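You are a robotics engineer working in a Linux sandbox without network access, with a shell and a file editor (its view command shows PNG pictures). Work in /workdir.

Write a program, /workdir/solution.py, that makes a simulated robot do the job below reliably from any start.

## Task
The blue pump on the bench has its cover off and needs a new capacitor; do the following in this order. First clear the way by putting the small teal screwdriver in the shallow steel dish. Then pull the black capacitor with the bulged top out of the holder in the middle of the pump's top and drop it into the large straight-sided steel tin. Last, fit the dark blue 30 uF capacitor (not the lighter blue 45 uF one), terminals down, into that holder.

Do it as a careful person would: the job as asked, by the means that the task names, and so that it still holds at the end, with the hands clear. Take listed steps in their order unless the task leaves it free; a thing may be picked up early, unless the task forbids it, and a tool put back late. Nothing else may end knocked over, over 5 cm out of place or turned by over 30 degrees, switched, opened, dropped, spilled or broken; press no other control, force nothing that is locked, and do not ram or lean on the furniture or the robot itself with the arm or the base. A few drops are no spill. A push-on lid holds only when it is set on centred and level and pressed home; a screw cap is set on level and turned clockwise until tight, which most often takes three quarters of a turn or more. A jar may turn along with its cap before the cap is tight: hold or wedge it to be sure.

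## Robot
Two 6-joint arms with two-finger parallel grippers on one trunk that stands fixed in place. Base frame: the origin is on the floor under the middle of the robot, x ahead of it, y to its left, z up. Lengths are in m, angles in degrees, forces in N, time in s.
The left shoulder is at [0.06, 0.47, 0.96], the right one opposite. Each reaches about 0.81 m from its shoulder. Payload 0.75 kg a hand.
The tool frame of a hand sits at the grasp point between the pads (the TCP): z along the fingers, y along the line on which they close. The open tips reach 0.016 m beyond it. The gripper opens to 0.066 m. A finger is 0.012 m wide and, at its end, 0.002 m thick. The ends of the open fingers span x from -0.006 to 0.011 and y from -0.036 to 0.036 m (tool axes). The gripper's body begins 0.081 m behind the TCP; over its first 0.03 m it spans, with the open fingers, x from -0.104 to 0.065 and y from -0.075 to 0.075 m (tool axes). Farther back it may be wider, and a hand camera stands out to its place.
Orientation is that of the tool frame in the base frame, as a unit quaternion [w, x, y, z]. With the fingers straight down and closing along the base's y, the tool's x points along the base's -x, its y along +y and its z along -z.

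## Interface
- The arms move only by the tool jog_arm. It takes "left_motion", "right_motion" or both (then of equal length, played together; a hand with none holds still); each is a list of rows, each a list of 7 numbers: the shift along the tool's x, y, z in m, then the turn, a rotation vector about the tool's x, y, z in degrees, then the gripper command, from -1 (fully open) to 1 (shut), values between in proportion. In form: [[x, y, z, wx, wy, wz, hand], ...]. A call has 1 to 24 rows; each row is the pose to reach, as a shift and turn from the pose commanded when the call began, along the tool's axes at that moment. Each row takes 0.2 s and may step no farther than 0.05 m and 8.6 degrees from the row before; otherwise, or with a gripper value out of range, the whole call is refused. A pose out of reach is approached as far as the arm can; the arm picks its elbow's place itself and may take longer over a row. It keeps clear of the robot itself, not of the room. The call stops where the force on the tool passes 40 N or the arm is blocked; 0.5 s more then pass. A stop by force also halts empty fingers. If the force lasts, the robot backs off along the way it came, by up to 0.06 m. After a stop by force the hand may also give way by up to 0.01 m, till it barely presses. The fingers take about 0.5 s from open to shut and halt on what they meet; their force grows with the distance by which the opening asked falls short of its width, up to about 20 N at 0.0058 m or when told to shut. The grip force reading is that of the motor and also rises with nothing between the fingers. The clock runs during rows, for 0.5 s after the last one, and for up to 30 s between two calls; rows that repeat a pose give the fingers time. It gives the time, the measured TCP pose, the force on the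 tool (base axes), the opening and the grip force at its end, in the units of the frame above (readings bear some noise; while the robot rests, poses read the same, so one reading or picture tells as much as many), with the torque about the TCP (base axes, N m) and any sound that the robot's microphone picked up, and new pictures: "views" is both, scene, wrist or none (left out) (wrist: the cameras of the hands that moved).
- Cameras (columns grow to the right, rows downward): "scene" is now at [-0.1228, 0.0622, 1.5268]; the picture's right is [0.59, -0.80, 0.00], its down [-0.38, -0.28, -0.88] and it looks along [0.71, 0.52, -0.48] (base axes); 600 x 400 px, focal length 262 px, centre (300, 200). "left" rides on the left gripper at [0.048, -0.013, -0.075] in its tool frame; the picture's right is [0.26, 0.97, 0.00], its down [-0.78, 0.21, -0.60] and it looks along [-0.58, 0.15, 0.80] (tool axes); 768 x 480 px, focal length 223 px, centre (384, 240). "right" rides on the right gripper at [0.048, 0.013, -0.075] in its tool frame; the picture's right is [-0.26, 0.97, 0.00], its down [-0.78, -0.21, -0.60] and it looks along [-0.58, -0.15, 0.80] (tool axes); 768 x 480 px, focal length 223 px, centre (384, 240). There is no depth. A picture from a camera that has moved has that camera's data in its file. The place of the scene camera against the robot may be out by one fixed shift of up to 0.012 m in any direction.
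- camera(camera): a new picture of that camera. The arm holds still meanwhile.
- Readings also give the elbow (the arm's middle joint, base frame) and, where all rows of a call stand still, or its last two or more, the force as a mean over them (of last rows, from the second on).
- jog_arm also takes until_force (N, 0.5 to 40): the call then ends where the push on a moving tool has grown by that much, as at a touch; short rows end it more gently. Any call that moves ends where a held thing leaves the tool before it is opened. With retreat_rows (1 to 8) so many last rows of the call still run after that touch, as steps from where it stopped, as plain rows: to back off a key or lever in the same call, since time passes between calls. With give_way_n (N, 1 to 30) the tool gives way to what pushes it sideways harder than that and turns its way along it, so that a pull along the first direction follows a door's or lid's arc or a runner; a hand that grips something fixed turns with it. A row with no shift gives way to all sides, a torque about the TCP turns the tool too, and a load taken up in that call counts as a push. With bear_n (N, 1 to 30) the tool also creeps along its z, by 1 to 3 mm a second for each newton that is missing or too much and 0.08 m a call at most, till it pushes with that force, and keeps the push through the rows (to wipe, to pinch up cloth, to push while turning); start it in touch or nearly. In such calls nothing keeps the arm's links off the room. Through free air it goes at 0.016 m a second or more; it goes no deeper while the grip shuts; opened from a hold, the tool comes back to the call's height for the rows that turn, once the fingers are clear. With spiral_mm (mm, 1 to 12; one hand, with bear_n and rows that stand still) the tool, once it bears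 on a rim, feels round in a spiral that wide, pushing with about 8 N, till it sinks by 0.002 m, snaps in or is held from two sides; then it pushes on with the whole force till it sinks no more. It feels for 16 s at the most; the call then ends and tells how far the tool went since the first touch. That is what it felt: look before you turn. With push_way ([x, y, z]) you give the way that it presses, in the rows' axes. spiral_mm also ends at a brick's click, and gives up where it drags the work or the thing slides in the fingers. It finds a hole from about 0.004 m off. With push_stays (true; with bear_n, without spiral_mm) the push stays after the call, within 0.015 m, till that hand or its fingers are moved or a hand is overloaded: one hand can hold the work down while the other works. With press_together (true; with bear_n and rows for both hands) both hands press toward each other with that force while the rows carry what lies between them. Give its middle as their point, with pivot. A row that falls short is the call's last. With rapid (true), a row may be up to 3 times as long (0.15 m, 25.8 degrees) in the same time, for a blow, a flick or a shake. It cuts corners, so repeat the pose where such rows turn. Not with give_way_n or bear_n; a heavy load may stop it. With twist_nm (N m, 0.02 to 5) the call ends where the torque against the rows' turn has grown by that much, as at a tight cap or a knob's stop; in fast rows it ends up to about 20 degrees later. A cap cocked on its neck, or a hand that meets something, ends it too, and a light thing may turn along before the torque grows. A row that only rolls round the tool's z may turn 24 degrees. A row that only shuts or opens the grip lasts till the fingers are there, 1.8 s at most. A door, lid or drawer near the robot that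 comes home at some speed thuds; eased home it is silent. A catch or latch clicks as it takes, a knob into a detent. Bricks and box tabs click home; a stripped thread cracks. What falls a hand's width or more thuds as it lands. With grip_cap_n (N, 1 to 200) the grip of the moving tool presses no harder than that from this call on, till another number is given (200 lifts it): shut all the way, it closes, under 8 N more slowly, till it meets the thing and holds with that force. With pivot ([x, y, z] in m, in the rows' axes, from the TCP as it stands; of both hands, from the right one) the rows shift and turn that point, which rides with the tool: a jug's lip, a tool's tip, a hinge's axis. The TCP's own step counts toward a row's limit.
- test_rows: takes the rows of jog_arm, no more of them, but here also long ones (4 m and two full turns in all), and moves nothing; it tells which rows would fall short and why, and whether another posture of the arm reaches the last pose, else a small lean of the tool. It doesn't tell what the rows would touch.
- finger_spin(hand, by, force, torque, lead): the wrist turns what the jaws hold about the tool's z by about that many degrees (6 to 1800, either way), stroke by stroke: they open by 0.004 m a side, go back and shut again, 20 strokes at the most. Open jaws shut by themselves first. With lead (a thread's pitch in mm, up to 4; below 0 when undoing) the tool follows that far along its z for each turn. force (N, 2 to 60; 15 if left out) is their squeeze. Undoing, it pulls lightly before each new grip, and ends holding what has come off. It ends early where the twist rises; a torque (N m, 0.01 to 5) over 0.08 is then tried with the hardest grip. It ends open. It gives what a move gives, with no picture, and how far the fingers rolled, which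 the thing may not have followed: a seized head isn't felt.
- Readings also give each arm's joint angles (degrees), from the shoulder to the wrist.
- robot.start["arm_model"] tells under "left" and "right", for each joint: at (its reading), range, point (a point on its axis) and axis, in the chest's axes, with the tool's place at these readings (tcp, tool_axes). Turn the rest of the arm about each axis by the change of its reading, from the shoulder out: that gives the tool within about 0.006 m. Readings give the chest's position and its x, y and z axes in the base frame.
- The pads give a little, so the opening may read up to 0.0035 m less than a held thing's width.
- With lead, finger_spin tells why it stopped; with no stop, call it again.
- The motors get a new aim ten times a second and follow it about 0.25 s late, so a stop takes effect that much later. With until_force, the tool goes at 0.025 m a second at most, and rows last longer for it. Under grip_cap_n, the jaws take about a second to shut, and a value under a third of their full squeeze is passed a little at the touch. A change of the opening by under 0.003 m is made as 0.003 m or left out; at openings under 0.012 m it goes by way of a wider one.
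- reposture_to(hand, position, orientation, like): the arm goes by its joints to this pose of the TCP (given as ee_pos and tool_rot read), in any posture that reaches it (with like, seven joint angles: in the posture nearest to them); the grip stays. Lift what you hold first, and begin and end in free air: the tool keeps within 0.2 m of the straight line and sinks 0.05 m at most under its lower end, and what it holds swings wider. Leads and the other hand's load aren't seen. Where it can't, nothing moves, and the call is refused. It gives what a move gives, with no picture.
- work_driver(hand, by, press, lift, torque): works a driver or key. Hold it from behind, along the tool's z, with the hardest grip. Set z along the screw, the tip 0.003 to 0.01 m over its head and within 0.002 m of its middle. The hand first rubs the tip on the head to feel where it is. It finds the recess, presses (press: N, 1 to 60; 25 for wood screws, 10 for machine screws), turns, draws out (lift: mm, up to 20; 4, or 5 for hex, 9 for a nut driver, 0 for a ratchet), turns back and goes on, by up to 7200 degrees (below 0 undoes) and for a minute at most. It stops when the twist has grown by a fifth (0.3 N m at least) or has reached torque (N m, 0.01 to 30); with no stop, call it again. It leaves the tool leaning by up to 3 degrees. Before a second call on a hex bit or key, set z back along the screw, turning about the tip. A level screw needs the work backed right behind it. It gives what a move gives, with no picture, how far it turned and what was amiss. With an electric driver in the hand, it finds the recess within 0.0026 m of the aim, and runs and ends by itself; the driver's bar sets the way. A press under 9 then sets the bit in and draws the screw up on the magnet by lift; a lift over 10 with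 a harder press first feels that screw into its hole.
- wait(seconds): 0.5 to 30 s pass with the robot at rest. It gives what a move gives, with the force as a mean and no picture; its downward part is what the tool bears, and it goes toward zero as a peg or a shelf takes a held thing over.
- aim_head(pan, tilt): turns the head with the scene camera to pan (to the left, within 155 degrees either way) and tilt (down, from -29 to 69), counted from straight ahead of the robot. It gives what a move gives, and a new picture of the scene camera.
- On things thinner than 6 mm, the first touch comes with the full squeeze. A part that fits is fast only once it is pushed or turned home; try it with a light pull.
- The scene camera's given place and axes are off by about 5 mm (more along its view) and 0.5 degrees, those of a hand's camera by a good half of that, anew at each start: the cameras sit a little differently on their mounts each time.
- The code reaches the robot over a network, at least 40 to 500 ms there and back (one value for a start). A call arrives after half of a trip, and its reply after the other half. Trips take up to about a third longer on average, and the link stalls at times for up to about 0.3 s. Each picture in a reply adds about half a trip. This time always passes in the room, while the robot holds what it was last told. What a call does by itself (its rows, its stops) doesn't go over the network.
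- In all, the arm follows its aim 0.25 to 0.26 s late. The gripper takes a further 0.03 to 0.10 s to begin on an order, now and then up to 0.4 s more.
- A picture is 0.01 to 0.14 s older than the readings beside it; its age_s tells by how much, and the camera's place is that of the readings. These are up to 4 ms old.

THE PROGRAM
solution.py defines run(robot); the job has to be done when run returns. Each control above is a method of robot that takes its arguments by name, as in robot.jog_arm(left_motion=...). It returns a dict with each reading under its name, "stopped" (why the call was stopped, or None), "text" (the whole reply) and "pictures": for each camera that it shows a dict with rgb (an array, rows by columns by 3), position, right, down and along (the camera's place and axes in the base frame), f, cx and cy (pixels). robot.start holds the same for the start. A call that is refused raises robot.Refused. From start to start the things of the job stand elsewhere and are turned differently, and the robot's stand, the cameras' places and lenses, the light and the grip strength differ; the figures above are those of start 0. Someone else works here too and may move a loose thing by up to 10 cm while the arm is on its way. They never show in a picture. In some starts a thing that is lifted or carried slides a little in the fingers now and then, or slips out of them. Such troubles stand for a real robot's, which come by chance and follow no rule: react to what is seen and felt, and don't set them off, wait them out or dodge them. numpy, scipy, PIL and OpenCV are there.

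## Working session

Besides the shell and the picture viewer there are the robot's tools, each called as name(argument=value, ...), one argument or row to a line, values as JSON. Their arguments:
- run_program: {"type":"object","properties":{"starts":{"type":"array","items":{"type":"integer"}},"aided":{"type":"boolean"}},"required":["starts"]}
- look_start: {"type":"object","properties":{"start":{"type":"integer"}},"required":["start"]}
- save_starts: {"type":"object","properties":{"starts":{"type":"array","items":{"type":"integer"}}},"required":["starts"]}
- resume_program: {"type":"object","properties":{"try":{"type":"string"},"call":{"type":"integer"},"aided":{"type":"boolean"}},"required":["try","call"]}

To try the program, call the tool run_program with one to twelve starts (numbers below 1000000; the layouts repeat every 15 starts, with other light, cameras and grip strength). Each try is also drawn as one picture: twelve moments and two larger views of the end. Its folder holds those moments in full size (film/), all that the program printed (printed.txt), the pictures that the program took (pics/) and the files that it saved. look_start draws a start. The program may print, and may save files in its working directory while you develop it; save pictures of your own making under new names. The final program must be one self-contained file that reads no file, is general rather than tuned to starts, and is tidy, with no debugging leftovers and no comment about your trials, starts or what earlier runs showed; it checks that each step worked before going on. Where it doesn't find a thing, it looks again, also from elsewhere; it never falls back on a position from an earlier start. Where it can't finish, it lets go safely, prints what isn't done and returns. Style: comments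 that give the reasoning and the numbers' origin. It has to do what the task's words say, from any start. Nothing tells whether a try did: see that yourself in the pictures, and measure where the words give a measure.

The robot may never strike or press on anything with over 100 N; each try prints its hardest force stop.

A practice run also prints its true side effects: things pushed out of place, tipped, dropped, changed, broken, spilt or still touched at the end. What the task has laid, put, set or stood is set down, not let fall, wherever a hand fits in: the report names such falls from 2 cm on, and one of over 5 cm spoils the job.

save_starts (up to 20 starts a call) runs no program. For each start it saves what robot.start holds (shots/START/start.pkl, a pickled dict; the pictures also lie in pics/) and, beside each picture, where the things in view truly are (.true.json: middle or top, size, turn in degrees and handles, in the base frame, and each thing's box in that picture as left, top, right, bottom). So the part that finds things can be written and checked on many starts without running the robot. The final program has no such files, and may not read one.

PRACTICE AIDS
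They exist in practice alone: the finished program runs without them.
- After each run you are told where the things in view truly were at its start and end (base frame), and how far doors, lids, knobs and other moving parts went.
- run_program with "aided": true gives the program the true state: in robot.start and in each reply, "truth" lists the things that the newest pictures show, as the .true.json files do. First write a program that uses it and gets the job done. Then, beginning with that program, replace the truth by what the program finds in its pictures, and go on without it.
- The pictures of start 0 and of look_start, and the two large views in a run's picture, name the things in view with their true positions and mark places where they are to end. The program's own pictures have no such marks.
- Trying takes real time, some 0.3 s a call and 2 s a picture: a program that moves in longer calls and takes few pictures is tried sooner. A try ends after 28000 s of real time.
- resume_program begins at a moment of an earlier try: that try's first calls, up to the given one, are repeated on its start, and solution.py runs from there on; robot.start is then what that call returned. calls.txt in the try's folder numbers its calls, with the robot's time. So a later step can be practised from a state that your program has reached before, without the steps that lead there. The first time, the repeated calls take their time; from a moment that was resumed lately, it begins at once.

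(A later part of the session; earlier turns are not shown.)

```bash
cd /workdir && sed -n 1,330p parts/70_job.py
```

```text
# ---------------------------------------------------------------- knowing what is where

# To a hand that is 6 degrees off, things may seem this much too high or too low.
LIFTS = np.arange(-0.03, 0.031, 0.0075).reshape(3, 3)


class Scene:
    """All that is known of the bench, and how pictures keep it up to date. What has no known
    place, or has lost it, is None."""

    def __init__(self, robot):
        self.robot = robot
        self.arms = [Arm(robot, "left"), Arm(robot, "right")]
        self.dish = Vessel("dish", DISH_RINGS, DISH_RINGS, DISH_R, DISH_TOP, DISH_FLOOR)
        self.tin = Vessel("tin", TIN_RINGS, FAR_TIN_RINGS, TIN_R, TIN_TOP, TIN_FLOOR)
        self.driver = Thing("screwdriver", 0.0068, 0.0245, HANDLE, teal, "teal", 0.06, 55 * DEG, self.dish, blade=0.040)
        self.old = Thing("bulged capacitor", 0.020, 0.0405, BULGED, black, "dark", 0.2, 35 * DEG, self.tin)
        self.new = Thing("30 uF capacitor", 0.020, 0.0412, SLEEVE, navy, "navy", 0.08, 26 * DEG)
        self.vessels, self.things = (self.dish, self.tin), (self.driver, self.old, self.new)
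        self.deck = self.yaw = None
        self.held = self.grip = None

    def note(self, *a):
        pass

    def room(self, without=None):
        """The bench is taken to be free for 0.27 m beside the pump and the vessels, and for
        0.07 m behind the job's things."""
        posts = pump_posts(self.deck, self.yaw or 0.0) + [post(arm.shoulder, 0.08, 1.0) for arm in self.arms]
        back, side = level(self.yaw or 0.0), level((self.yaw or 0.0) + np.pi / 2)
        large, front = [self.deck], self.deck @ back - 0.17
        for vessel in self.vessels:
            if vessel.at is not None:
                posts += [post(vessel.at, vessel.radius, vessel.top, hollow=True),
                          post(vessel.at, vessel.radius, vessel.floor - 0.004)]
                large.append(vessel.at)
                front = min(front, vessel.at @ back - vessel.radius)
        for thing in self.things:
            if thing.pose and thing not in (self.held, without):
                posts += [post(s, s[3], s[2] + s[3] + 0.009 * (thing is self.old) * thing.pose.axis[2])
                          for s in thing.spheres(thing.pose.at, thing.pose.axis)]
        small = [thing.pose.at for thing in self.things if thing.pose]
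        return Room(np.array(posts), back, side, min(large @ side) - 0.27, max(large @ side) + 0.27,
                    front, max((large + small) @ back) + 0.07)

    def shape(self, arm):
        if self.held and self.grip.arm is arm:
            return np.vstack([arm.hand(arm.width), self.held.spheres(self.grip.at, self.grip.axis)])
        return arm.hand(max(arm.width, arm.opening))

    def vessel_under(self, at):
        return next((v for v in self.vessels if v.at is not None and apart(at, v.at) < v.radius - 0.01), None)

    def level_under(self, at):
        vessel = self.vessel_under(at)
        return vessel.floor if vessel else DECK if apart(at, self.deck) < FLANGE_R + 0.015 else BENCH

    def on_pump(self, thing):
        return thing is not self.held and thing.pose is not None and thing.pose.at[2] > PIPE_TOP

    def in_holder(self, thing):
        return self.on_pump(thing) and thing.pose.axis[2] > 0.9 and apart(thing.pose.at, self.deck) < 0.008

    def is_home(self, thing):
        if thing.vessel:
            return self.vessel_under(thing.pose.at) is thing.vessel
        return self.in_holder(thing) and thing.pose.at[2] - thing.half < DECK - HOLDER_DEPTH + 0.005

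    def reachable(self, at):
        return (np.minimum(*(apart(at, arm.shoulder) for arm in self.arms)) < 0.82) & (at[..., 0] > 0) & ~over_table(at)

    def plausible(self, item, at):
        """A place is ruled out once two close looks have found nothing there."""
        return self.reachable(at) & (sum(apart(at, doubt) < 0.05 for doubt in item.doubts) < 2)

    # -- pictures

    def head_view(self, pan, tilt):
        reply = self.robot.aim_head(pan=float(np.clip(pan / DEG, -150, 150)), tilt=float(min(tilt / DEG, 68)))
        blockers = []
        for arm in self.arms:
            elbow = arm.frames(arm.q)[0]
            blockers += [arm.body(arm.q, self.shape(arm)) + [0, 0, 0, 0.014], beads(arm.shoulder, elbow, 0.045, 8),
                         beads(elbow, elbow, 0.08, 1),
                         beads(arm.shoulder, arm.shoulder - 0.1 * UP, 0.1, 2)]
        return View(reply["pictures"]["scene"], np.vstack(blockers))

    def hand_view(self, arm):
        """A picture of a hand's camera. A load is measured in it, and then left out of it."""
        fingers = arm.fingers(arm.width, 9) + [0, 0, 0, 0.003]
        picture = self.robot.camera(camera=arm.side)["pictures"][arm.side]
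        view = View(picture, placed(fingers, arm.p, arm.R), arm)
        if self.held and self.grip.arm is arm:
            self.see_load(view)
        return view

    def learn(self, view, pose, height, noise):
        """A thing at a known height tells how the hand is off. Returns its place as seen with
        that correction."""
        arm, pixel = view.arm, view.project(pose.at)
        arm.calibrate((pose.at - arm.p) @ arm.R, pose.axis @ arm.R, height, noise)
        view.ride(arm.p, arm.R)
        return view.on_level(pixel, height)

    def load(self):
        arm = self.grip.arm
        return Pose(arm.p + arm.R @ self.grip.at, arm.R @ self.grip.axis)

    def see_load(self, view):
        """A capacitor may have slid down or swung in the fingers; it stays square to them."""
        thing, arm, pose = self.held, view.arm, self.load()
        if arm.width < thing.radius:
            raise Trouble(f"the {thing.name} has slipped out")
        floor = DECK if apart(pose.at, self.deck) < 0.01 else 0
        if not thing.blade:
            square = arm.R @ unit(self.grip.axis * [1, 0, 1])
            guesses = [Pose(pose.at - slide * UP, square) for slide in (0, 0.012, 0.025)]
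            seen = snap_thing(view, thing, guesses, 2 * DEG, floor)
            self.note("load", seen.fit, (seen.at - arm.p) @ arm.R, seen.axis @ arm.R)
            if seen.fit > 0.45:
                pose, self.grip = seen, Grip(arm, (seen.at - arm.p) @ arm.R, seen.axis @ arm.R)
        hide_thing(view, thing, pose, floor)

    def see_deck(self, view):
        """Where a load hides the far half of the rings, their tilt is better known than seen."""
        sway, tilt_noise = (0.5 * DEG, 3 * DEG) if self.held and self.held.radius > 0.01 else (2 * DEG, 0.5 * DEG)
        for half in (0.03, 0.13):
            guesses = [find_rings(view, DECK_RINGS, self.deck, half, lifts) for lifts in LIFTS]
            deck, clear = snap_rings(view, DECK_RINGS, [Pose(self.deck, UP), *guesses], sway), view.clear
            for thing in filter(self.in_holder, self.things):
                hide_thing(view, thing, Pose(deck.at + thing.pose.at - self.deck, UP), deck.at[2])
            deck, view.clear = snap_rings(view, DECK_RINGS, [deck], sway), clear
            self.note("deck", deck.fit, deck.at, deck.axis, view.arm.offsets / DEG)
            if deck.fit > 0.55:
                break
        else:
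            raise Trouble("the pump's top is not seen")
        shift = self.learn(view, deck, DECK, (0.002, 0.0002, tilt_noise)) - self.deck
        for thing in filter(self.on_pump, self.things):
            thing.pose = Pose(thing.pose.at + shift, thing.pose.axis)
        self.deck = self.deck + shift

    def vote_vessel(self, view, vessel, rings, around, half, lifts):
        others = [v.at for v in self.vessels if v is not vessel and v.at is not None] + [self.deck]
        return find_rings(view, rings, at_height(around, vessel.top), half, lifts,
                          lambda at: self.plausible(vessel, at) & np.all([apart(at, o) > 0.11 for o in others], 0))

    def see_vessel(self, view, vessel):
        """It may have been moved by 0.1 m."""
        rough = self.vote_vessel(view, vessel, vessel.rings, vessel.at, 0.13, LIFTS.ravel()[1:-1])
        fine = snap_rings(view, vessel.rings, [rough], 1 * DEG)
        self.note(vessel.name, rough.fit, fine.fit, fine.at)
        if rough.fit < 0.2 or fine.fit < 0.45:
            vessel.doubts.append(vessel.at)
            vessel.at = None
            raise Trouble(f"the {vessel.name} is not where it was")
        vessel.at = self.learn(view, fine, vessel.top, (9, 0.004, 4 * DEG))

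    def spot_in_holder(self, view, thing):
        guesses = [thing.resting(self.deck - depth * UP, UP) for depth in (HOLDER_DEPTH, 0.025, 0.005)]
        pose = snap_thing(view, thing, guesses, 2 * DEG, DECK + 0.003)
        self.note("holder", thing.name, pose.fit, pose.at - self.deck, pose.axis)
        depth = DECK + thing.half - pose.at[2]
        if pose.fit > 0.45 and apart(pose.at, self.deck) < 0.012 and 0 < depth < HOLDER_DEPTH + 0.008:
            return Pose(self.deck + (thing.half - min(depth, HOLDER_DEPTH)) * UP, UP)
        return None

    def spot_in_vessel(self, view, thing):
        """There it may lean any way and be half hidden, so it is only asked that a seventh of its
        side's worth of its colour shows in the vessel's mouth."""
        vessel = thing.vessel
        floor = at_height(vessel.at, vessel.floor)
        mouth = view.mask(view.project(circle(vessel.at, UP, vessel.radius - 0.008)[0]))
        side = 4 * thing.radius * thing.half * (view.f / np.linalg.norm(floor + thing.radius * UP - view.eye)) ** 2
        share = (thing.colour(view) & mouth & view.clear).sum() / side
        self.note("in vessel", thing.name, share)
        return thing.resting(floor, level(self.yaw) if thing.blade else UP) if share > 1 / 7 else None

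    def spot_resting(self, view, thing, around, half, levels):
        """The best pose of a thing that stands or lies near `around` on one of the levels."""
        poses = [pose for z in levels for pose in find_thing(view, thing, at_height(around, z), half)
                 if self.level_under(pose.at) == z and self.plausible(thing, pose.at)]
        poses = sorted(poses, key=lambda pose: 0.4 * apart(pose.at, around) - pose.fit)[:3]
        self.note(thing.name, poses)
        if not view.arm:
            # From as far as the head, standing and lying look alike.
            return next((pose for pose in poses if not pose.lies and pose.fit > 0.4), None)
        if not thing.blade:
            poses = fit_capacitor(view, thing, poses + [thing.pose] * bool(thing.pose))
        pose = max(poses, key=lambda pose: pose.fit, default=None)
        self.note(thing.name, len(poses), pose)
        if pose is None or pose.fit < 0.6:
            return None
        if thing.blade:
            return Pose(pose.at, blade_way(view, pose))
        if not pose.lies:
            return Pose(self.learn(view, pose, self.level_under(pose.at) + thing.half, (9, 0.002, 1.5 * DEG)), UP)
        at = self.learn(view, pose, self.level_under(pose.at) + thing.radius, (9, 0.002, 9))
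        return Pose(at, unit(pose.axis * [1, 1, 0]))

    def spot(self, view, thing, around, half, with_pump):
        """Where a hand's picture shows a thing; None if it does not."""
        pose = None
        if with_pump and not thing.blade:
            pose = self.spot_in_holder(view, thing)
        if not pose and thing.vessel and thing.vessel.at is not None and apart(around, thing.vessel.at) < half:
            pose = self.spot_in_vessel(view, thing)
        levels = [DISH_FLOOR, TIN_FLOOR, BENCH] + ([DECK] if with_pump else [])
        return pose or self.spot_resting(view, thing, around, half, levels)

    def see_thing(self, arm, thing, half):
        """A close look at a thing, and at what it is on or in."""
        view, with_pump = self.hand_view(arm), self.on_pump(thing)
        if with_pump:
            self.see_deck(view)
        elif self.vessel_under(thing.pose.at):
            self.see_vessel(view, self.vessel_under(thing.pose.at))
        pose = self.spot(view, thing, thing.pose.at, half, with_pump)
        if pose is None:
            self.doubt(thing)
            raise Trouble(f"the {thing.name} is not where it was")
        thing.pose = pose

    def doubt(self, thing):
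        thing.doubts.append(thing.pose.at)
        thing.pose = None


# ---------------------------------------------------------------- the job

# Putting a thing down to take it anew costs as much as two joints at their limits.
RELAY = 2.5


class Job(Scene):
    def __init__(self, robot):
        super().__init__(robot)
        self.taken = []
        # After each trouble the choice among good ways gets more varied, so as not to repeat it.
        self.variety, self.random = 0.0, np.random.default_rng(0)

    # -- getting about

    def travel(self, arm, p, R):
        q = arm.solve(p, R)
        if q is None:
            raise Trouble("a pose is out of reach")
        for other in self.arms:
            if other is not arm:
                self.park(other)
        self.go(arm, q)

    def go(self, arm, goal):
        """The arm halts at each corner of its way, or it would cut them."""
        self.arm = arm
        for q in route(arm, goal, self.room(), self.shape(arm), self.held and self.grip.arm is arm):
            arm.follow([q])

    def park(self, arm):
        if not arm.at_rest():
            self.go(arm, arm.rest())

    # -- searching

    def lookouts(self):
        """Pictures of the bench: the head's, then those of hands held high over the pump and
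        to both sides of it."""
        for arm in self.arms:
            self.park(arm)
        way = self.deck - 0.25 * UP - self.robot.start["pictures"]["scene"]["position"]
        yield self.head_view(bearing(way), np.arctan2(-way[2], np.hypot(*way[:2])))
        aside = np.cross(unit(way * [1, 1, 0]), UP)
        for shift, turn_by in ((0, 0.25), (0, -0.25), (0.2, 0), (0, 0.6), (0.4, 0), (-0.15, 0)):
            target = self.deck + shift * aside - 0.1 * (shift != 0) * np.cross(UP, aside)
            arm = min(self.arms, key=lambda arm: apart(arm.shoulder, target))
            for pitch in np.arange(42, 15, -4) * DEG:
                R = aim(bearing(target - arm.shoulder) + turn_by, pitch)
                q = arm.solve(target - 0.10 * R[:, 2] + 0.08 * UP, R)
                if q is not None and arm.strain(q) < 0.6:
                    arm.opening = FULL_OPENING if arm.opening else 0.0
                    self.travel(arm, *arm.pose(q))
                    yield self.hand_view(arm)
                    break

    def seek_pump(self):
        """From afar, with the head turned this way and that until it shows well. An arm may hide
        it; they start above all things, and the way to their rest only leads higher."""
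        for arm in self.arms:
            if not arm.at_rest():
                arm.follow([arm.rest()])
        found = []
        for pan in (self.robot.start["head pan, tilt"][0], 0, 50, -50, 100, -100):
            found.append(find_pump(self.head_view(pan * DEG, 35 * DEG), self.reachable))
            self.note("pump", found[-1])
            if found[-1].fit > 0.55:
                break
        self.deck = max(found, key=lambda pose: pose.fit).at
        self.old.pose = self.old.resting(self.deck - HOLDER_DEPTH * UP, UP)

    def missing(self):
        return (["pump"] * (self.yaw is None) + [v.name for v in self.vessels if v.at is None]
                + [thing.name for thing in self.things if thing.pose is None])

    def survey(self):
        """Find all that has no known place. Small and black things are left to the hands' cameras."""
        if self.deck is None:
            self.seek_pump()
        for view in self.lookouts():
            with_pump = False
            if view.arm:
                with suppress(Trouble):
                    self.see_deck(view)
                    with_pump = True
            if with_pump and self.yaw is None:
                self.yaw = pump_yaw(view, self.deck)
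            for vessel in self.vessels:
                if vessel.at is None:
                    pose = self.vote_vessel(view, vessel, vessel.far_rings, self.deck, 0.6, (-0.01, 0, 0.01))
                    self.note("survey", vessel.name, pose)
                    vessel.at = at_height(pose.at, vessel.top) if pose.fit > 0.38 else None
            for thing in self.things:
                if thing.pose is None and view.arm:
                    thing.pose = self.spot(view, thing, self.deck, 0.55, with_pump)
                elif thing.pose is None and thing is self.new:
                    thing.pose = self.spot_resting(view, thing, self.deck, 0.55, [BENCH])
            if not self.missing():
                return
```

```bash
cd /workdir && sed -n 330,619p parts/70_job.py; cat dev/tail.py dev/fault_tail.py dev/mkf.sh dev/tr.sh
```

```text
                return
        for item in (*self.vessels, *self.things):
            item.doubts.clear()
        raise Trouble("not found: " + ", ".join(self.missing()))

    # -- planning

    def varied(self, site):
        site.ways[:, -1] += self.variety * self.random.random(len(site.ways))
        return site

    def site_of(self, thing, pose):
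        """Where a thing is taken from. Closing fingers turn a lying thing square."""
        spot, vessel = pose.at - thing.height(pose.axis) * UP, self.vessel_under(pose.at)
        if not pose.lies:
            ways = upright()
        elif thing.blade:
            ways = lying([bearing(pose.axis)], np.arange(-40, 41, 5), banks=(0, -15, 15))
        else:
            ways = lying([bearing(pose.axis)], (0, -10, 10, -20, 20), (0, -10, 10), (0, -15, 15, -30, 30))
        rim = vessel.top + 0.025 if vessel else DECK + 0.012 if spot[2] > 1.0 else 0
        return self.varied(Site(spot, ways, max(rim - spot[2], 0.03)))

    def goal_of(self, thing):
        if thing is self.new:
            site = Site(self.deck - HOLDER_DEPTH * UP, upright(), HOLDER_DEPTH + 0.015, 50 * DEG, True)
        else:
            leans = (0, -15, 15, -45, 45, -90, 90, -135, 135, 180)
            ways = lying(YAWS, tilts=TILTS) if thing.blade else upright(leans, (0.015, 0.03, 0.05, 0.10))
            vessel = thing.vessel
            site = Site(at_height(vessel.at, vessel.floor), ways, vessel.top + 0.025 - vessel.floor, 110 * DEG, True)
        return self.varied(site)

    def rests(self, thing):
        """Free places on the bench, each as a site to put a thing and one to take it again. They
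        lie between the pump's middle and the vessels' front, where there is sure to be bench."""
        room = self.room()
        axes = list(level(np.arange(4) * 90 * DEG)) * thing.pose.lies + [UP] * (not thing.blade)
        for at in level_grid(at_height(self.deck - 0.1 * room.side, BENCH), 0.24, 0.03).reshape(-1, 3):
            if (room.front + 0.04 < at @ room.back < self.deck @ room.back and room.within(at) > 0.08
                    and room.from_posts(at + 0.02 * UP) > 0.06 and all(apart(at, other) > 0.06 for other in self.taken)):
                for axis in axes:
                    ways = upright() if axis is UP else lying([bearing(axis)], tilts=TILTS if thing.blade else (0,))
                    yield Site(at, ways), self.site_of(thing, thing.resting(at, axis))

    def plan(self, thing, aside=False):
        """The next grasp and where it is to lead: the goal if one grip serves both places, else
        a free spot on the bench from which one does. With `aside`, any free spot will do."""
        free, full = self.room(without=thing), self.room()
        source, goal = None if self.held else self.site_of(thing, thing.pose), None if aside else self.goal_of(thing)

        @cache
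        def move(grip, site):
            return Move(thing, grip, site, grip.arm.q if self.held or site is source else None)

        @cache
        def hand(arm, tight):
            # The very tips are left out: they are meant to touch.
            shape = arm.hand(thing.opening(tight))
            return shape[shape[:, 2] < (0 if thing.blade else 0.008)]

        def leg(grips, start, end, best):
            """The cheapest pair of moves with one of the grips, if it costs less than `best`."""
            def cost(grip):
                return sum(move(grip, site).cost for site in (start, end) if site)

            chosen = None
            for grip in sorted(grips, key=cost):
                if start and cost(grip) < best:
                    move(grip, start).fit(full if start is source else free, hand(grip.arm, grip.tight))
                if cost(grip) < best:
                    blade = thing.spheres(grip.at, grip.axis)[5:] * [1, 1, 1, 0]
                    move(grip, end).fit(free, np.vstack([hand(grip.arm, False), blade]))
                if cost(grip) < best:
                    best, chosen = cost(grip), (start and move(grip, start), move(grip, end))
            return best, chosen

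        grips = [grip for arm in self.arms for grip in grips_for(thing, arm)]
        first = [self.grip] if self.held else [grip for grip in grips if np.isfinite(move(grip, source).cost)]
        cost, chosen = (np.inf, None) if aside else leg(first, source, goal, np.inf)
        if cost > RELAY:
            last = [] if aside else [grip for grip in grips if not grip.tight and np.isfinite(move(grip, goal).cost)]
            least = 0 if aside else min((move(grip, goal).cost for grip in last), default=np.inf)
            for rest, again in self.rests(thing):
                there, pair = leg(first, source, rest, cost - RELAY - least)
                if pair:
                    onward, second = (0, pair) if aside else leg(last, again, goal, cost - RELAY - there)
                    if second:
                        cost, chosen = there + RELAY + onward, pair
        if not chosen:
            if not self.held:
                self.doubt(thing)
            raise Trouble(f"no way is found to move the {thing.name}")
        take, put = chosen
        self.note("plan", cost, take and take.cost, put.cost, put.grip.arm.side, put.grip.pitch / DEG, "tight" * put.grip.tight, put.site.final, put.site.spot, put.drop, bearing(put.R[:, 2]) / DEG)
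        return take, put

    # -- taking

    def fetch(self, thing):
        """Look from afar, plan anew, and look twice more on the way in; then grip and lift."""
        looked = None
        for _ in range(4):
            take = self.plan(thing)[0]
            arm, grip, R = take.grip.arm, take.grip, take.R
            if arm is looked:
                break
            arm.opening = FULL_OPENING
            self.travel(arm, thing.pose.at - R @ grip.at + stand_off(R, FAR), R)
            self.see_thing(arm, thing, 0.14)
            looked = arm
        arm.opening = thing.opening()
        self.travel(arm, thing.pose.at - R @ grip.at + stand_off(R, NEAR), R)
        # Nearly shut fingers would hide the thing.
        for distance in (NEAR, 0.035 if grip.tight else 0.012):
            before = thing.pose
            arm.settle(before.at - R @ grip.at + stand_off(R, distance), R, 0.003)
            self.see_thing(arm, thing, 0.14)
            if apart(thing.pose.at, before.at) > 0.02 or thing.pose.axis @ before.axis < 0.9:
                raise Trouble(f"the {thing.name} has moved")
        p = thing.pose.at - R @ grip.at
        if grip.tight:
            arm.grip(thing.opening(tight=True))
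            arm.settle(p + stand_off(R, 0.022), R)
        arm.settle(p + 0.004 * UP, R, 0.002)
        arm.slide(p, R)
        arm.grip(0.0)
        # The pads give by up to 3.5 mm.
        if abs(arm.width + 0.0015 - 2 * thing.radius) > 0.004:
            raise Trouble(f"the fingers have missed the {thing.name}")
        self.held, self.grip = thing, Grip(arm, (thing.pose.at - arm.p) @ arm.R, grip.axis)
        self.lift(thing, take.site)

    def lift(self, thing, site):
        """A capacitor that has slid down hangs by its very rim; it is set back to be taken anew."""
        arm, planned, start = self.arm, self.grip, self.arm.p
        arm.settle(start + 0.03 * UP, arm.R, 0.005)
        self.hand_view(arm)
        slid = (arm.R @ (planned.at - self.grip.at))[2]
        self.note("slid", slid * 1000)
        if slid > 0.01:
            arm.press(2, 2)
            self.let_go(thing)
            raise Trouble(f"the {thing.name} has slid in the fingers")
        arm.settle(start + (site.lift + slid) * UP, arm.R, 0.005)

    # -- putting

    def over(self, put, height):
        """The TCP that holds the load so high over its site, by what is known now."""
        site = self.goal_of(self.held) if put.site.final else put.site
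        return site.tcp(self.held, self.grip, put.R) + height * UP

    def see_site(self, site):
        view = self.hand_view(self.arm)
        if site.final and self.held.vessel:
            self.see_vessel(view, self.held.vessel)
        elif site.final:
            self.see_deck(view)
        elif not bare(view, site.spot):
            self.taken.append(site.spot)
            raise Trouble("the spot on the bench is not free")

    def carry(self, thing, aside=False):
        """Take the load to where the plan says, looking twice on the way in, and leave it there."""
        arm, put = self.grip.arm, self.plan(thing, aside)[1]
        self.travel(arm, self.over(put, put.site.lift + ABOVE), put.R)
        self.see_site(put.site)
        if put.site.final:
            put = self.plan(thing)[1]
        before = self.over(put, put.site.lift)
        self.travel(arm, before, put.R)
        self.see_site(put.site)
        if apart(self.over(put, 0), before) > 0.025:
            raise Trouble(f"the place for the {thing.name} has moved")
        if put.site.final and thing is self.new:
            self.insert(thing, bearing(put.R[:, 2]))
        else:
            arm.settle(self.over(put, put.site.lift), put.R, 0.004)
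            arm.settle(self.over(put, put.drop or 0.012), put.R, 0.003)
            if not put.drop:
                arm.press(2.4, 2)
        thing.pose = self.load()
        self.let_go(thing)
        arm.opening = FULL_OPENING
        arm.slide(arm.p + stand_off(arm.R, FAR - NEAR))
        self.see_thing(arm, thing, 0.14)

    def let_go(self, thing):
        """The fingers open only a little, as the holder or a vessel's wall may be near."""
        self.arm.grip(thing.opening() - 0.008)
        self.held = self.grip = None
        self.arm.settle(self.arm.p + stand_off(self.arm.R, NEAR), self.arm.R, 0.008)

    def see_foot(self):
        """The load's foot against the holder's mouth, both taken from one picture."""
        self.see_deck(self.hand_view(self.arm))
        pose = self.load()
        foot = pose.at - self.held.half * pose.axis - self.deck
        self.note("foot", foot * 1000, pose.axis / DEG)
        return foot

    def thread(self, aim_at):
        """Lower the foot into the holder by sight. That leaves 1.7 mm all round, and the foot
        drifts as it sinks, so it has to start within 0.8 mm. False if the rim stops it."""
        stalls, foot = 0, self.see_foot()
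        for _ in range(18):
            if foot[2] < -0.010:
                return True
            # The rim is met 3 mm under the deck.
            entering = foot[2] < -0.005 or apart(foot, aim_at) < (0.0008 if foot[2] > 0.001 else 0.0013)
            height = foot[2] - 0.006 if entering else max(foot[2] - 0.004, 0.003)
            self.arm.nudge(self.grip.at - self.held.half * self.grip.axis, self.grip.axis,
                           self.deck + at_height(aim_at, height))
            before, foot = foot, self.see_foot()
            stalls += entering and before[2] - foot[2] < 0.002
            if stalls == 2:
                break
        return False

    def insert(self, thing, yaw):
        """Should the rim stop the foot, the pictures are a little off: it is aimed 1.5 mm to each side in turn."""
        arm = self.arm
        for aim_at in [np.zeros(3), *0.0015 * level(yaw + np.array([0, 180, 90, 270]) * DEG)]:
            for height in (0.016, 0.009):
                R = aim(yaw, self.grip.pitch) @ self.grip.roll
                arm.settle(self.deck + (thing.half + height) * UP - R @ self.grip.at, R, 0.002)
                self.see_foot()
            if self.thread(aim_at):
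                # The holder is a loose sleeve, so a light push takes it to the bottom.
                for force in (3, 7):
                    arm.press(3.6, force)
                    if self.see_foot()[2] < 0.004 - HOLDER_DEPTH:
                        break
                return
            arm.slide(arm.p + 0.018 * UP)
        raise Trouble("the capacitor does not go into the holder")

    # -- the steps

    def recover(self, thing):
        """After a trouble: see whether the load is still there, and draw back into free air."""
        arm = self.arm
        if self.held and self.grip.arm.width < thing.radius:
            if apart(self.grip.arm.p, thing.pose.at) > 0.06:
                thing.pose = None
            self.held = self.grip = None
        with suppress(Trouble):
            if not self.held and not arm.opening:
                arm.grip(thing.opening())
            if arm.p[2] < DECK + 0.09:
                arm.slide(arm.p + (0.05 * UP if self.held else stand_off(arm.R, NEAR)))

    def deliver(self, thing):
        """One step of the job. It only counts as done once the thing is seen in its place."""
        self.variety, thing.doubts = 0.0, []
        for _ in range(12):
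            try:
                if self.missing():
                    self.survey()
                if not self.held and self.is_home(thing):
                    return True
                if not self.held:
                    self.fetch(thing)
                self.carry(thing)
            except Trouble as trouble:
                print(f"Trying again, as {trouble}.")
                self.note("trouble", trouble)
                self.recover(thing)
                self.variety = min(self.variety + 0.15, 0.6)
        return False

    def finish(self):
        """Set down what is still held, and take both hands away from the work."""
        if self.held:
            with suppress(Trouble):
                self.carry(self.held, aside=True)
        for arm in self.arms:
            with suppress(Trouble):
                self.park(arm)


def run(robot):
    job = Job(robot)
    steps = [(job.driver, "put the screwdriver in the dish"), (job.old, "drop the bulged capacitor into the tin"),
             (job.new, "fit the 30 uF capacitor")]
    while steps and job.deliver(steps[0][0]):
        steps.pop(0)
    job.finish()
    print("Not done: " + "; ".join(text for _, text in steps) + "." if steps else "All three steps are done.")


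import sys, time
sys.path.insert(0,'/workdir')
from dev.rec import Rec, fmt
_run=run
def run(robot):
    robot=Rec(robot); f=open('trace.txt','w')
    def note(self,*a): print(len(robot.log)-1,*map(fmt,a),file=f,flush=True)
    Scene.note=note
    try: _run(robot)
    except Exception as e:
        import traceback; traceback.print_exc(file=f); print('CRASH',repr(e),[x.name for x in traceback.extract_tb(e.__traceback__)][2:])
    finally: robot.save(); print('cpu %.0f'%time.process_time(),file=f,flush=True)


import sys, time
sys.path.insert(0,'/workdir')
from dev.rec import Rec, fmt
import hashlib
_run=run
class Faulty(Rec):
    """Practice only: slackens the grip once, when the load has gone a given way."""
    job=None
    def jog_arm(s,**kw):
        job=s.job; key=[k for k in kw if k.endswith('_motion')][0]
        if job.held and s.faults and job.held is job.things[s.faults[0][0]]:
            rows=kw[key]; arm=job.grip.arm
            gone=s.gone+np.cumsum(np.linalg.norm(np.diff(np.r_[[[0,0,0]],np.array(rows)[:,:3]],axis=0),axis=1))
            if gone[-1]>s.faults[0][1]:
                k=int(np.argmax(gone>s.faults[0][1])); s.faults.pop(0); s.gone=0
                last=rows[k][:6]; slack=1-2*(arm.width+.008)/.066
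                kw={key:rows[:min(k+1,14)]+[last+[1.]]*2+[last+[slack]]*4+[last+[1.]]*3}
                o=s._r.jog_arm(**kw); o['stopped']=o['stopped'] or 'stopped: FAULT'
                s.log.append(('jog_arm',kw,o)); return o
            s.gone=gone[-1]
        elif not job.held: s.gone=0
        o=s._r.jog_arm(**kw); s.log.append(('jog_arm',kw,o)); return o
def run(robot):
    robot=Faulty(robot); f=open('trace.txt','w')
    rnd=np.random.default_rng(int(hashlib.md5(np.asarray(robot.start['pictures']['scene']['rgb']).tobytes()).hexdigest()[:8],16)+SEED)
    robot.faults=[(k,rnd.uniform(*r)) for k,r in FAULTS]; robot.gone=0
    print('FAULTS',[(k,round(d,3)) for k,d in robot.faults])
    init=Job.__init__
    def ini(self,*a): init(self,*a); robot.job=self
    Job.__init__=ini
    def note(self,*a): print(len(robot.log)-1,*map(fmt,a),file=f,flush=True)
    Scene.note=note
    try: _run(robot)
    except Exception as e:
        import traceback; traceback.print_exc(file=f); print('CRASH',repr(e),[x.name for x in traceback.extract_tb(e.__traceback__)][2:])
    finally: robot.save(); print('cpu %.0f'%time.process_time(),file=f,flush=True)
#!/bin/sh
# mkf.sh "[(thing,(lo,hi)),...]" seed
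cd /workdir; cat parts/*.py dev/fault_tail.py > solution.py; echo "FAULTS=$1; SEED=${2:-0}" >> solution.py
#!/bin/sh
# short trace: tr.sh run [first] [last]
awk -v a=${2:-0} -v b=${3:-9999} '$1+0>=a && $1+0<=b' runs/$1/trace.txt | sed -E 's/([0-9]\.[0-9]{3})[0-9]/\1/g; s/0\.([0-9]{3})/.\1/g; s/30 uF capacitor/new/; s/bulged capacitor/old/; s/screwdriver/drv/' | cut -c1-${W:-150}
```

```bash
cd /workdir && cat dev/t38.py dev/t36.py dev/ed.py dev/replay.py dev/rec.py | head -150; ls /tmp/*.pkl
```

```text
from dev.t34 import *
def px(d,m):
    m=(m&d['clear'])>0; return d['rgb'][m].astype(float)
A=[px(d,d['sil']) for d in D]; O=[d for d in D if 'other' in d and d['other'].fit>.6 and (d['osil']&d['sil']).sum()<.3*d['osil'].sum()]; B=[px(d,d['osil']) for d in O]
nv=lambda r,g,b:(b-g>.66*(b-r))&(b-g>.22*b+6)
for t in (.26,.28,.3):
    az=lambda r,g,b:(g-r>t*b)
    print(t,np.sort([az(*p.T).mean() for p in A])[-8:],np.sort([az(*p.T).mean() for p in B])[:8])
    print('  diff',np.sort([nv(*p.T).mean()-az(*p.T).mean() for p in A])[:8],np.sort([nv(*p.T).mean()-az(*p.T).mean() for p in B])[-8:])
from dev.t34 import *
import time
def full(d):
    v=mk(d); r=v.rgb[...,0]; v.pixels=np.stack(np.meshgrid(np.arange(r.shape[1]), np.arange(r.shape[0])), -1) + 0.5; return v
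bad=0; t=time.time(); sh=[]
for d in D:
    v=full(d); p=d['p']
    G=sorted(find_thing(v,new,at_height(p.at,BENCH),.14),key=lambda g:-g.fit)[:3]
    F=fit_capacitor(v,new,G); f=max(F,key=lambda f:f.fit,default=None)
    if f is None or np.linalg.norm(f.at-p.at)>.003: print(d['run'],d['i'],fmt(p) if 0 else round(p.fit,2),f and (round(f.fit,2),np.round(f.at-p.at,3),np.round(f.axis,1)))
    if 'other' in d:
        F=[f for f in fit_capacitor(v,new,[d['other']]) if apart(f.at,p.at)>.03]
        if F: print('  45 taken',d['run'],d['i'],max(f.fit for f in F))
print((time.time()-t)/len(D))
def sub(f,a,b):
    import glob
    f=glob.glob('/workdir/parts/%s*.py'%f)[0] if len(f)==2 else f
    s=open(f).read(); assert s.count(a)==1,(f,a,s.count(a)); open(f,'w').write(s.replace(a,b))
"""Replays a recorded try against the current parts (calls must come in the same order)."""
import pickle,sys
from dev.lib import *
import sol_lib
from dev.rec import fmt
class End(BaseException): pass
class Replay:
    class Refused(Exception): pass
    def __init__(s,run,upto=None):
        s.log=pickle.load(open(run+'/r_log.pkl','rb')); s.start=s.log[0][2]; s.i=0; s.upto=upto or len(s.log)-1
    def __getattr__(s,n):
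        def g(**kw):
            if n=='test_rows': return {}
            if s.i>=s.upto: raise End('end of log at %s'%n)
            s.i+=1
            if s.log[s.i][0]!=n: raise End('call %d: %s, recorded %s'%(s.i,n,s.log[s.i][0]))
            return s.log[s.i][2]
        return g
def replay(run,upto=None,quiet=False):
    r=Replay(run,upto); jobs=[]
    np.set_printoptions(precision=4,suppress=True,linewidth=220)
    init=Job.__init__
    def ini(self,*a): init(self,*a); jobs.append(self)
    Job.__init__=ini
    Scene.note=lambda self,*a: quiet or print(r.i,*map(fmt,a))
    try: sol_lib.run(r)
    except (End,Trouble) as e: print('ended',repr(e))
    Job.__init__=init
    return jobs[0],r
def readings(run,side,first=0,last=10**6):
    np.set_printoptions(precision=4,suppress=True,linewidth=220)
    log=pickle.load(open(run+'/r_log.pkl','rb'))
    for i,(n,kw,o) in enumerate(log):
        if first<=i<=last and side+'_motion' in kw:
            rows=kw[side+'_motion']
            print(i,'%.1f'%o['t'],len(rows),np.round(np.array(rows[-1][:3])*1000,1),np.round(rows[-1][3:],1),'p',np.round(o[side+'_ee_pos'],4),'F',o[side+'_wrist_force'],'w',o[side+'_gripper_width'],o['stopped'] or '',{k:v for k,v in kw.items() if 'motion' not in k and k!='push_way'} or '')
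def pics(run,calls,**kw):
    """Montage of the pictures returned by these calls (negative: counted among the pictures from the end)."""
    log=pickle.load(open(run+'/r_log.pkl','rb')); has=[i for i,l in enumerate(log) if l[2].get('pictures')]; ims=[]
    for c in calls:
        c=has[c] if c<0 else c
        a=np.array(list(log[c][2]['pictures'].values())[0]['rgb']).copy()
        x,y=(kw.get('crop') or (0,0))[:2]
        cv2.putText(a,str(c),(x+4,y+18),0,.6,(0,255,0),2); ims.append(a)
    mont(ims,'/workdir/pics/m.png',**kw)
def views(run,calls=None):
    log=pickle.load(open(run+'/r_log.pkl','rb')); arms={s:Arm(Fake(log[0][2]),s) for s in ('left','right')}; has=[i for i,l in enumerate(log) if l[0]=='camera' and l[1]['camera']!='scene']
    calls=has if calls is None else [has[c] if c<0 else c for c in calls]
    for i,(n,kw,o) in enumerate(log):
        if 'left_ee_pos' in o: [a.read(o) for a in arms.values()]
        if i in calls and i in has:
            arm=arms[kw['camera']]; v=View(o['pictures'][arm.side],placed(arm.fingers(arm.width,9)+[0,0,0,.003],arm.p,arm.R),arm); v.arm=arm; v.i=i
            yield v
import pickle,time
class Rec:
    """Development wrapper: records every call and reply."""
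    def __init__(s,robot):
        s._r=robot; s.start=robot.start; s.Refused=robot.Refused; s.log=[('start',{},robot.start)]; s.notes=[]
    def __getattr__(s,n):
        f=getattr(s._r,n)
        def g(**kw):
            o=f(**kw); s.log.append((n,kw,o)); return o
        return g
    def note(s,*a): s.notes.append((len(s.log)-1,)+a)
    def save(s):
        pickle.dump(s.log,open('r_log.pkl','wb')); pickle.dump(s.notes,open('r_notes.pkl','wb'))
import numpy as np
def fmt(x):
    if isinstance(x,(float,np.floating)): return '%.2f'%x
    if isinstance(x,np.ndarray): return '['+' '.join(('%.1f' if np.abs(x).max()>2 else '%.4f')%v for v in x.ravel())+']'
    if isinstance(x,(list,tuple)): return '('+' '.join(map(fmt,x))+')'
    if hasattr(x,'fit'): return fmt((x.fit,x.at,x.axis))
    return str(x)
/tmp/caps.pkl
/tmp/capviews.pkl
```

```bash
cd /workdir && cat runs/*/printed.txt | grep -o "arm was.*" | sed -E 's/[0-9.]+/N/g' | sort | uniq -c | sort -rn | head; cp -r parts parts_v4; du -sh runs; df -h . | tail -1
```

```text
     12 arm was stopped in row N (left hand): the force on the tool passed its limit at N N (the readings are from after the stop); the commanded pose is now the measured oneN
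      8 arm was stopped in row N (left hand): the held thing left the tool; the commanded pose is now the measured oneN
      3 arm was stopped: stopped in row N (left hand): the held thing left the tool; the commanded pose is now the measured one
      2 arm was stopped: {reply['stopped']}")
      2 arm was stopped in row N (right hand): the held thing left the tool; the commanded pose is now the measured oneN
2.4G	runs
/dev/vda        252G  4.4G   77G   6% /
```

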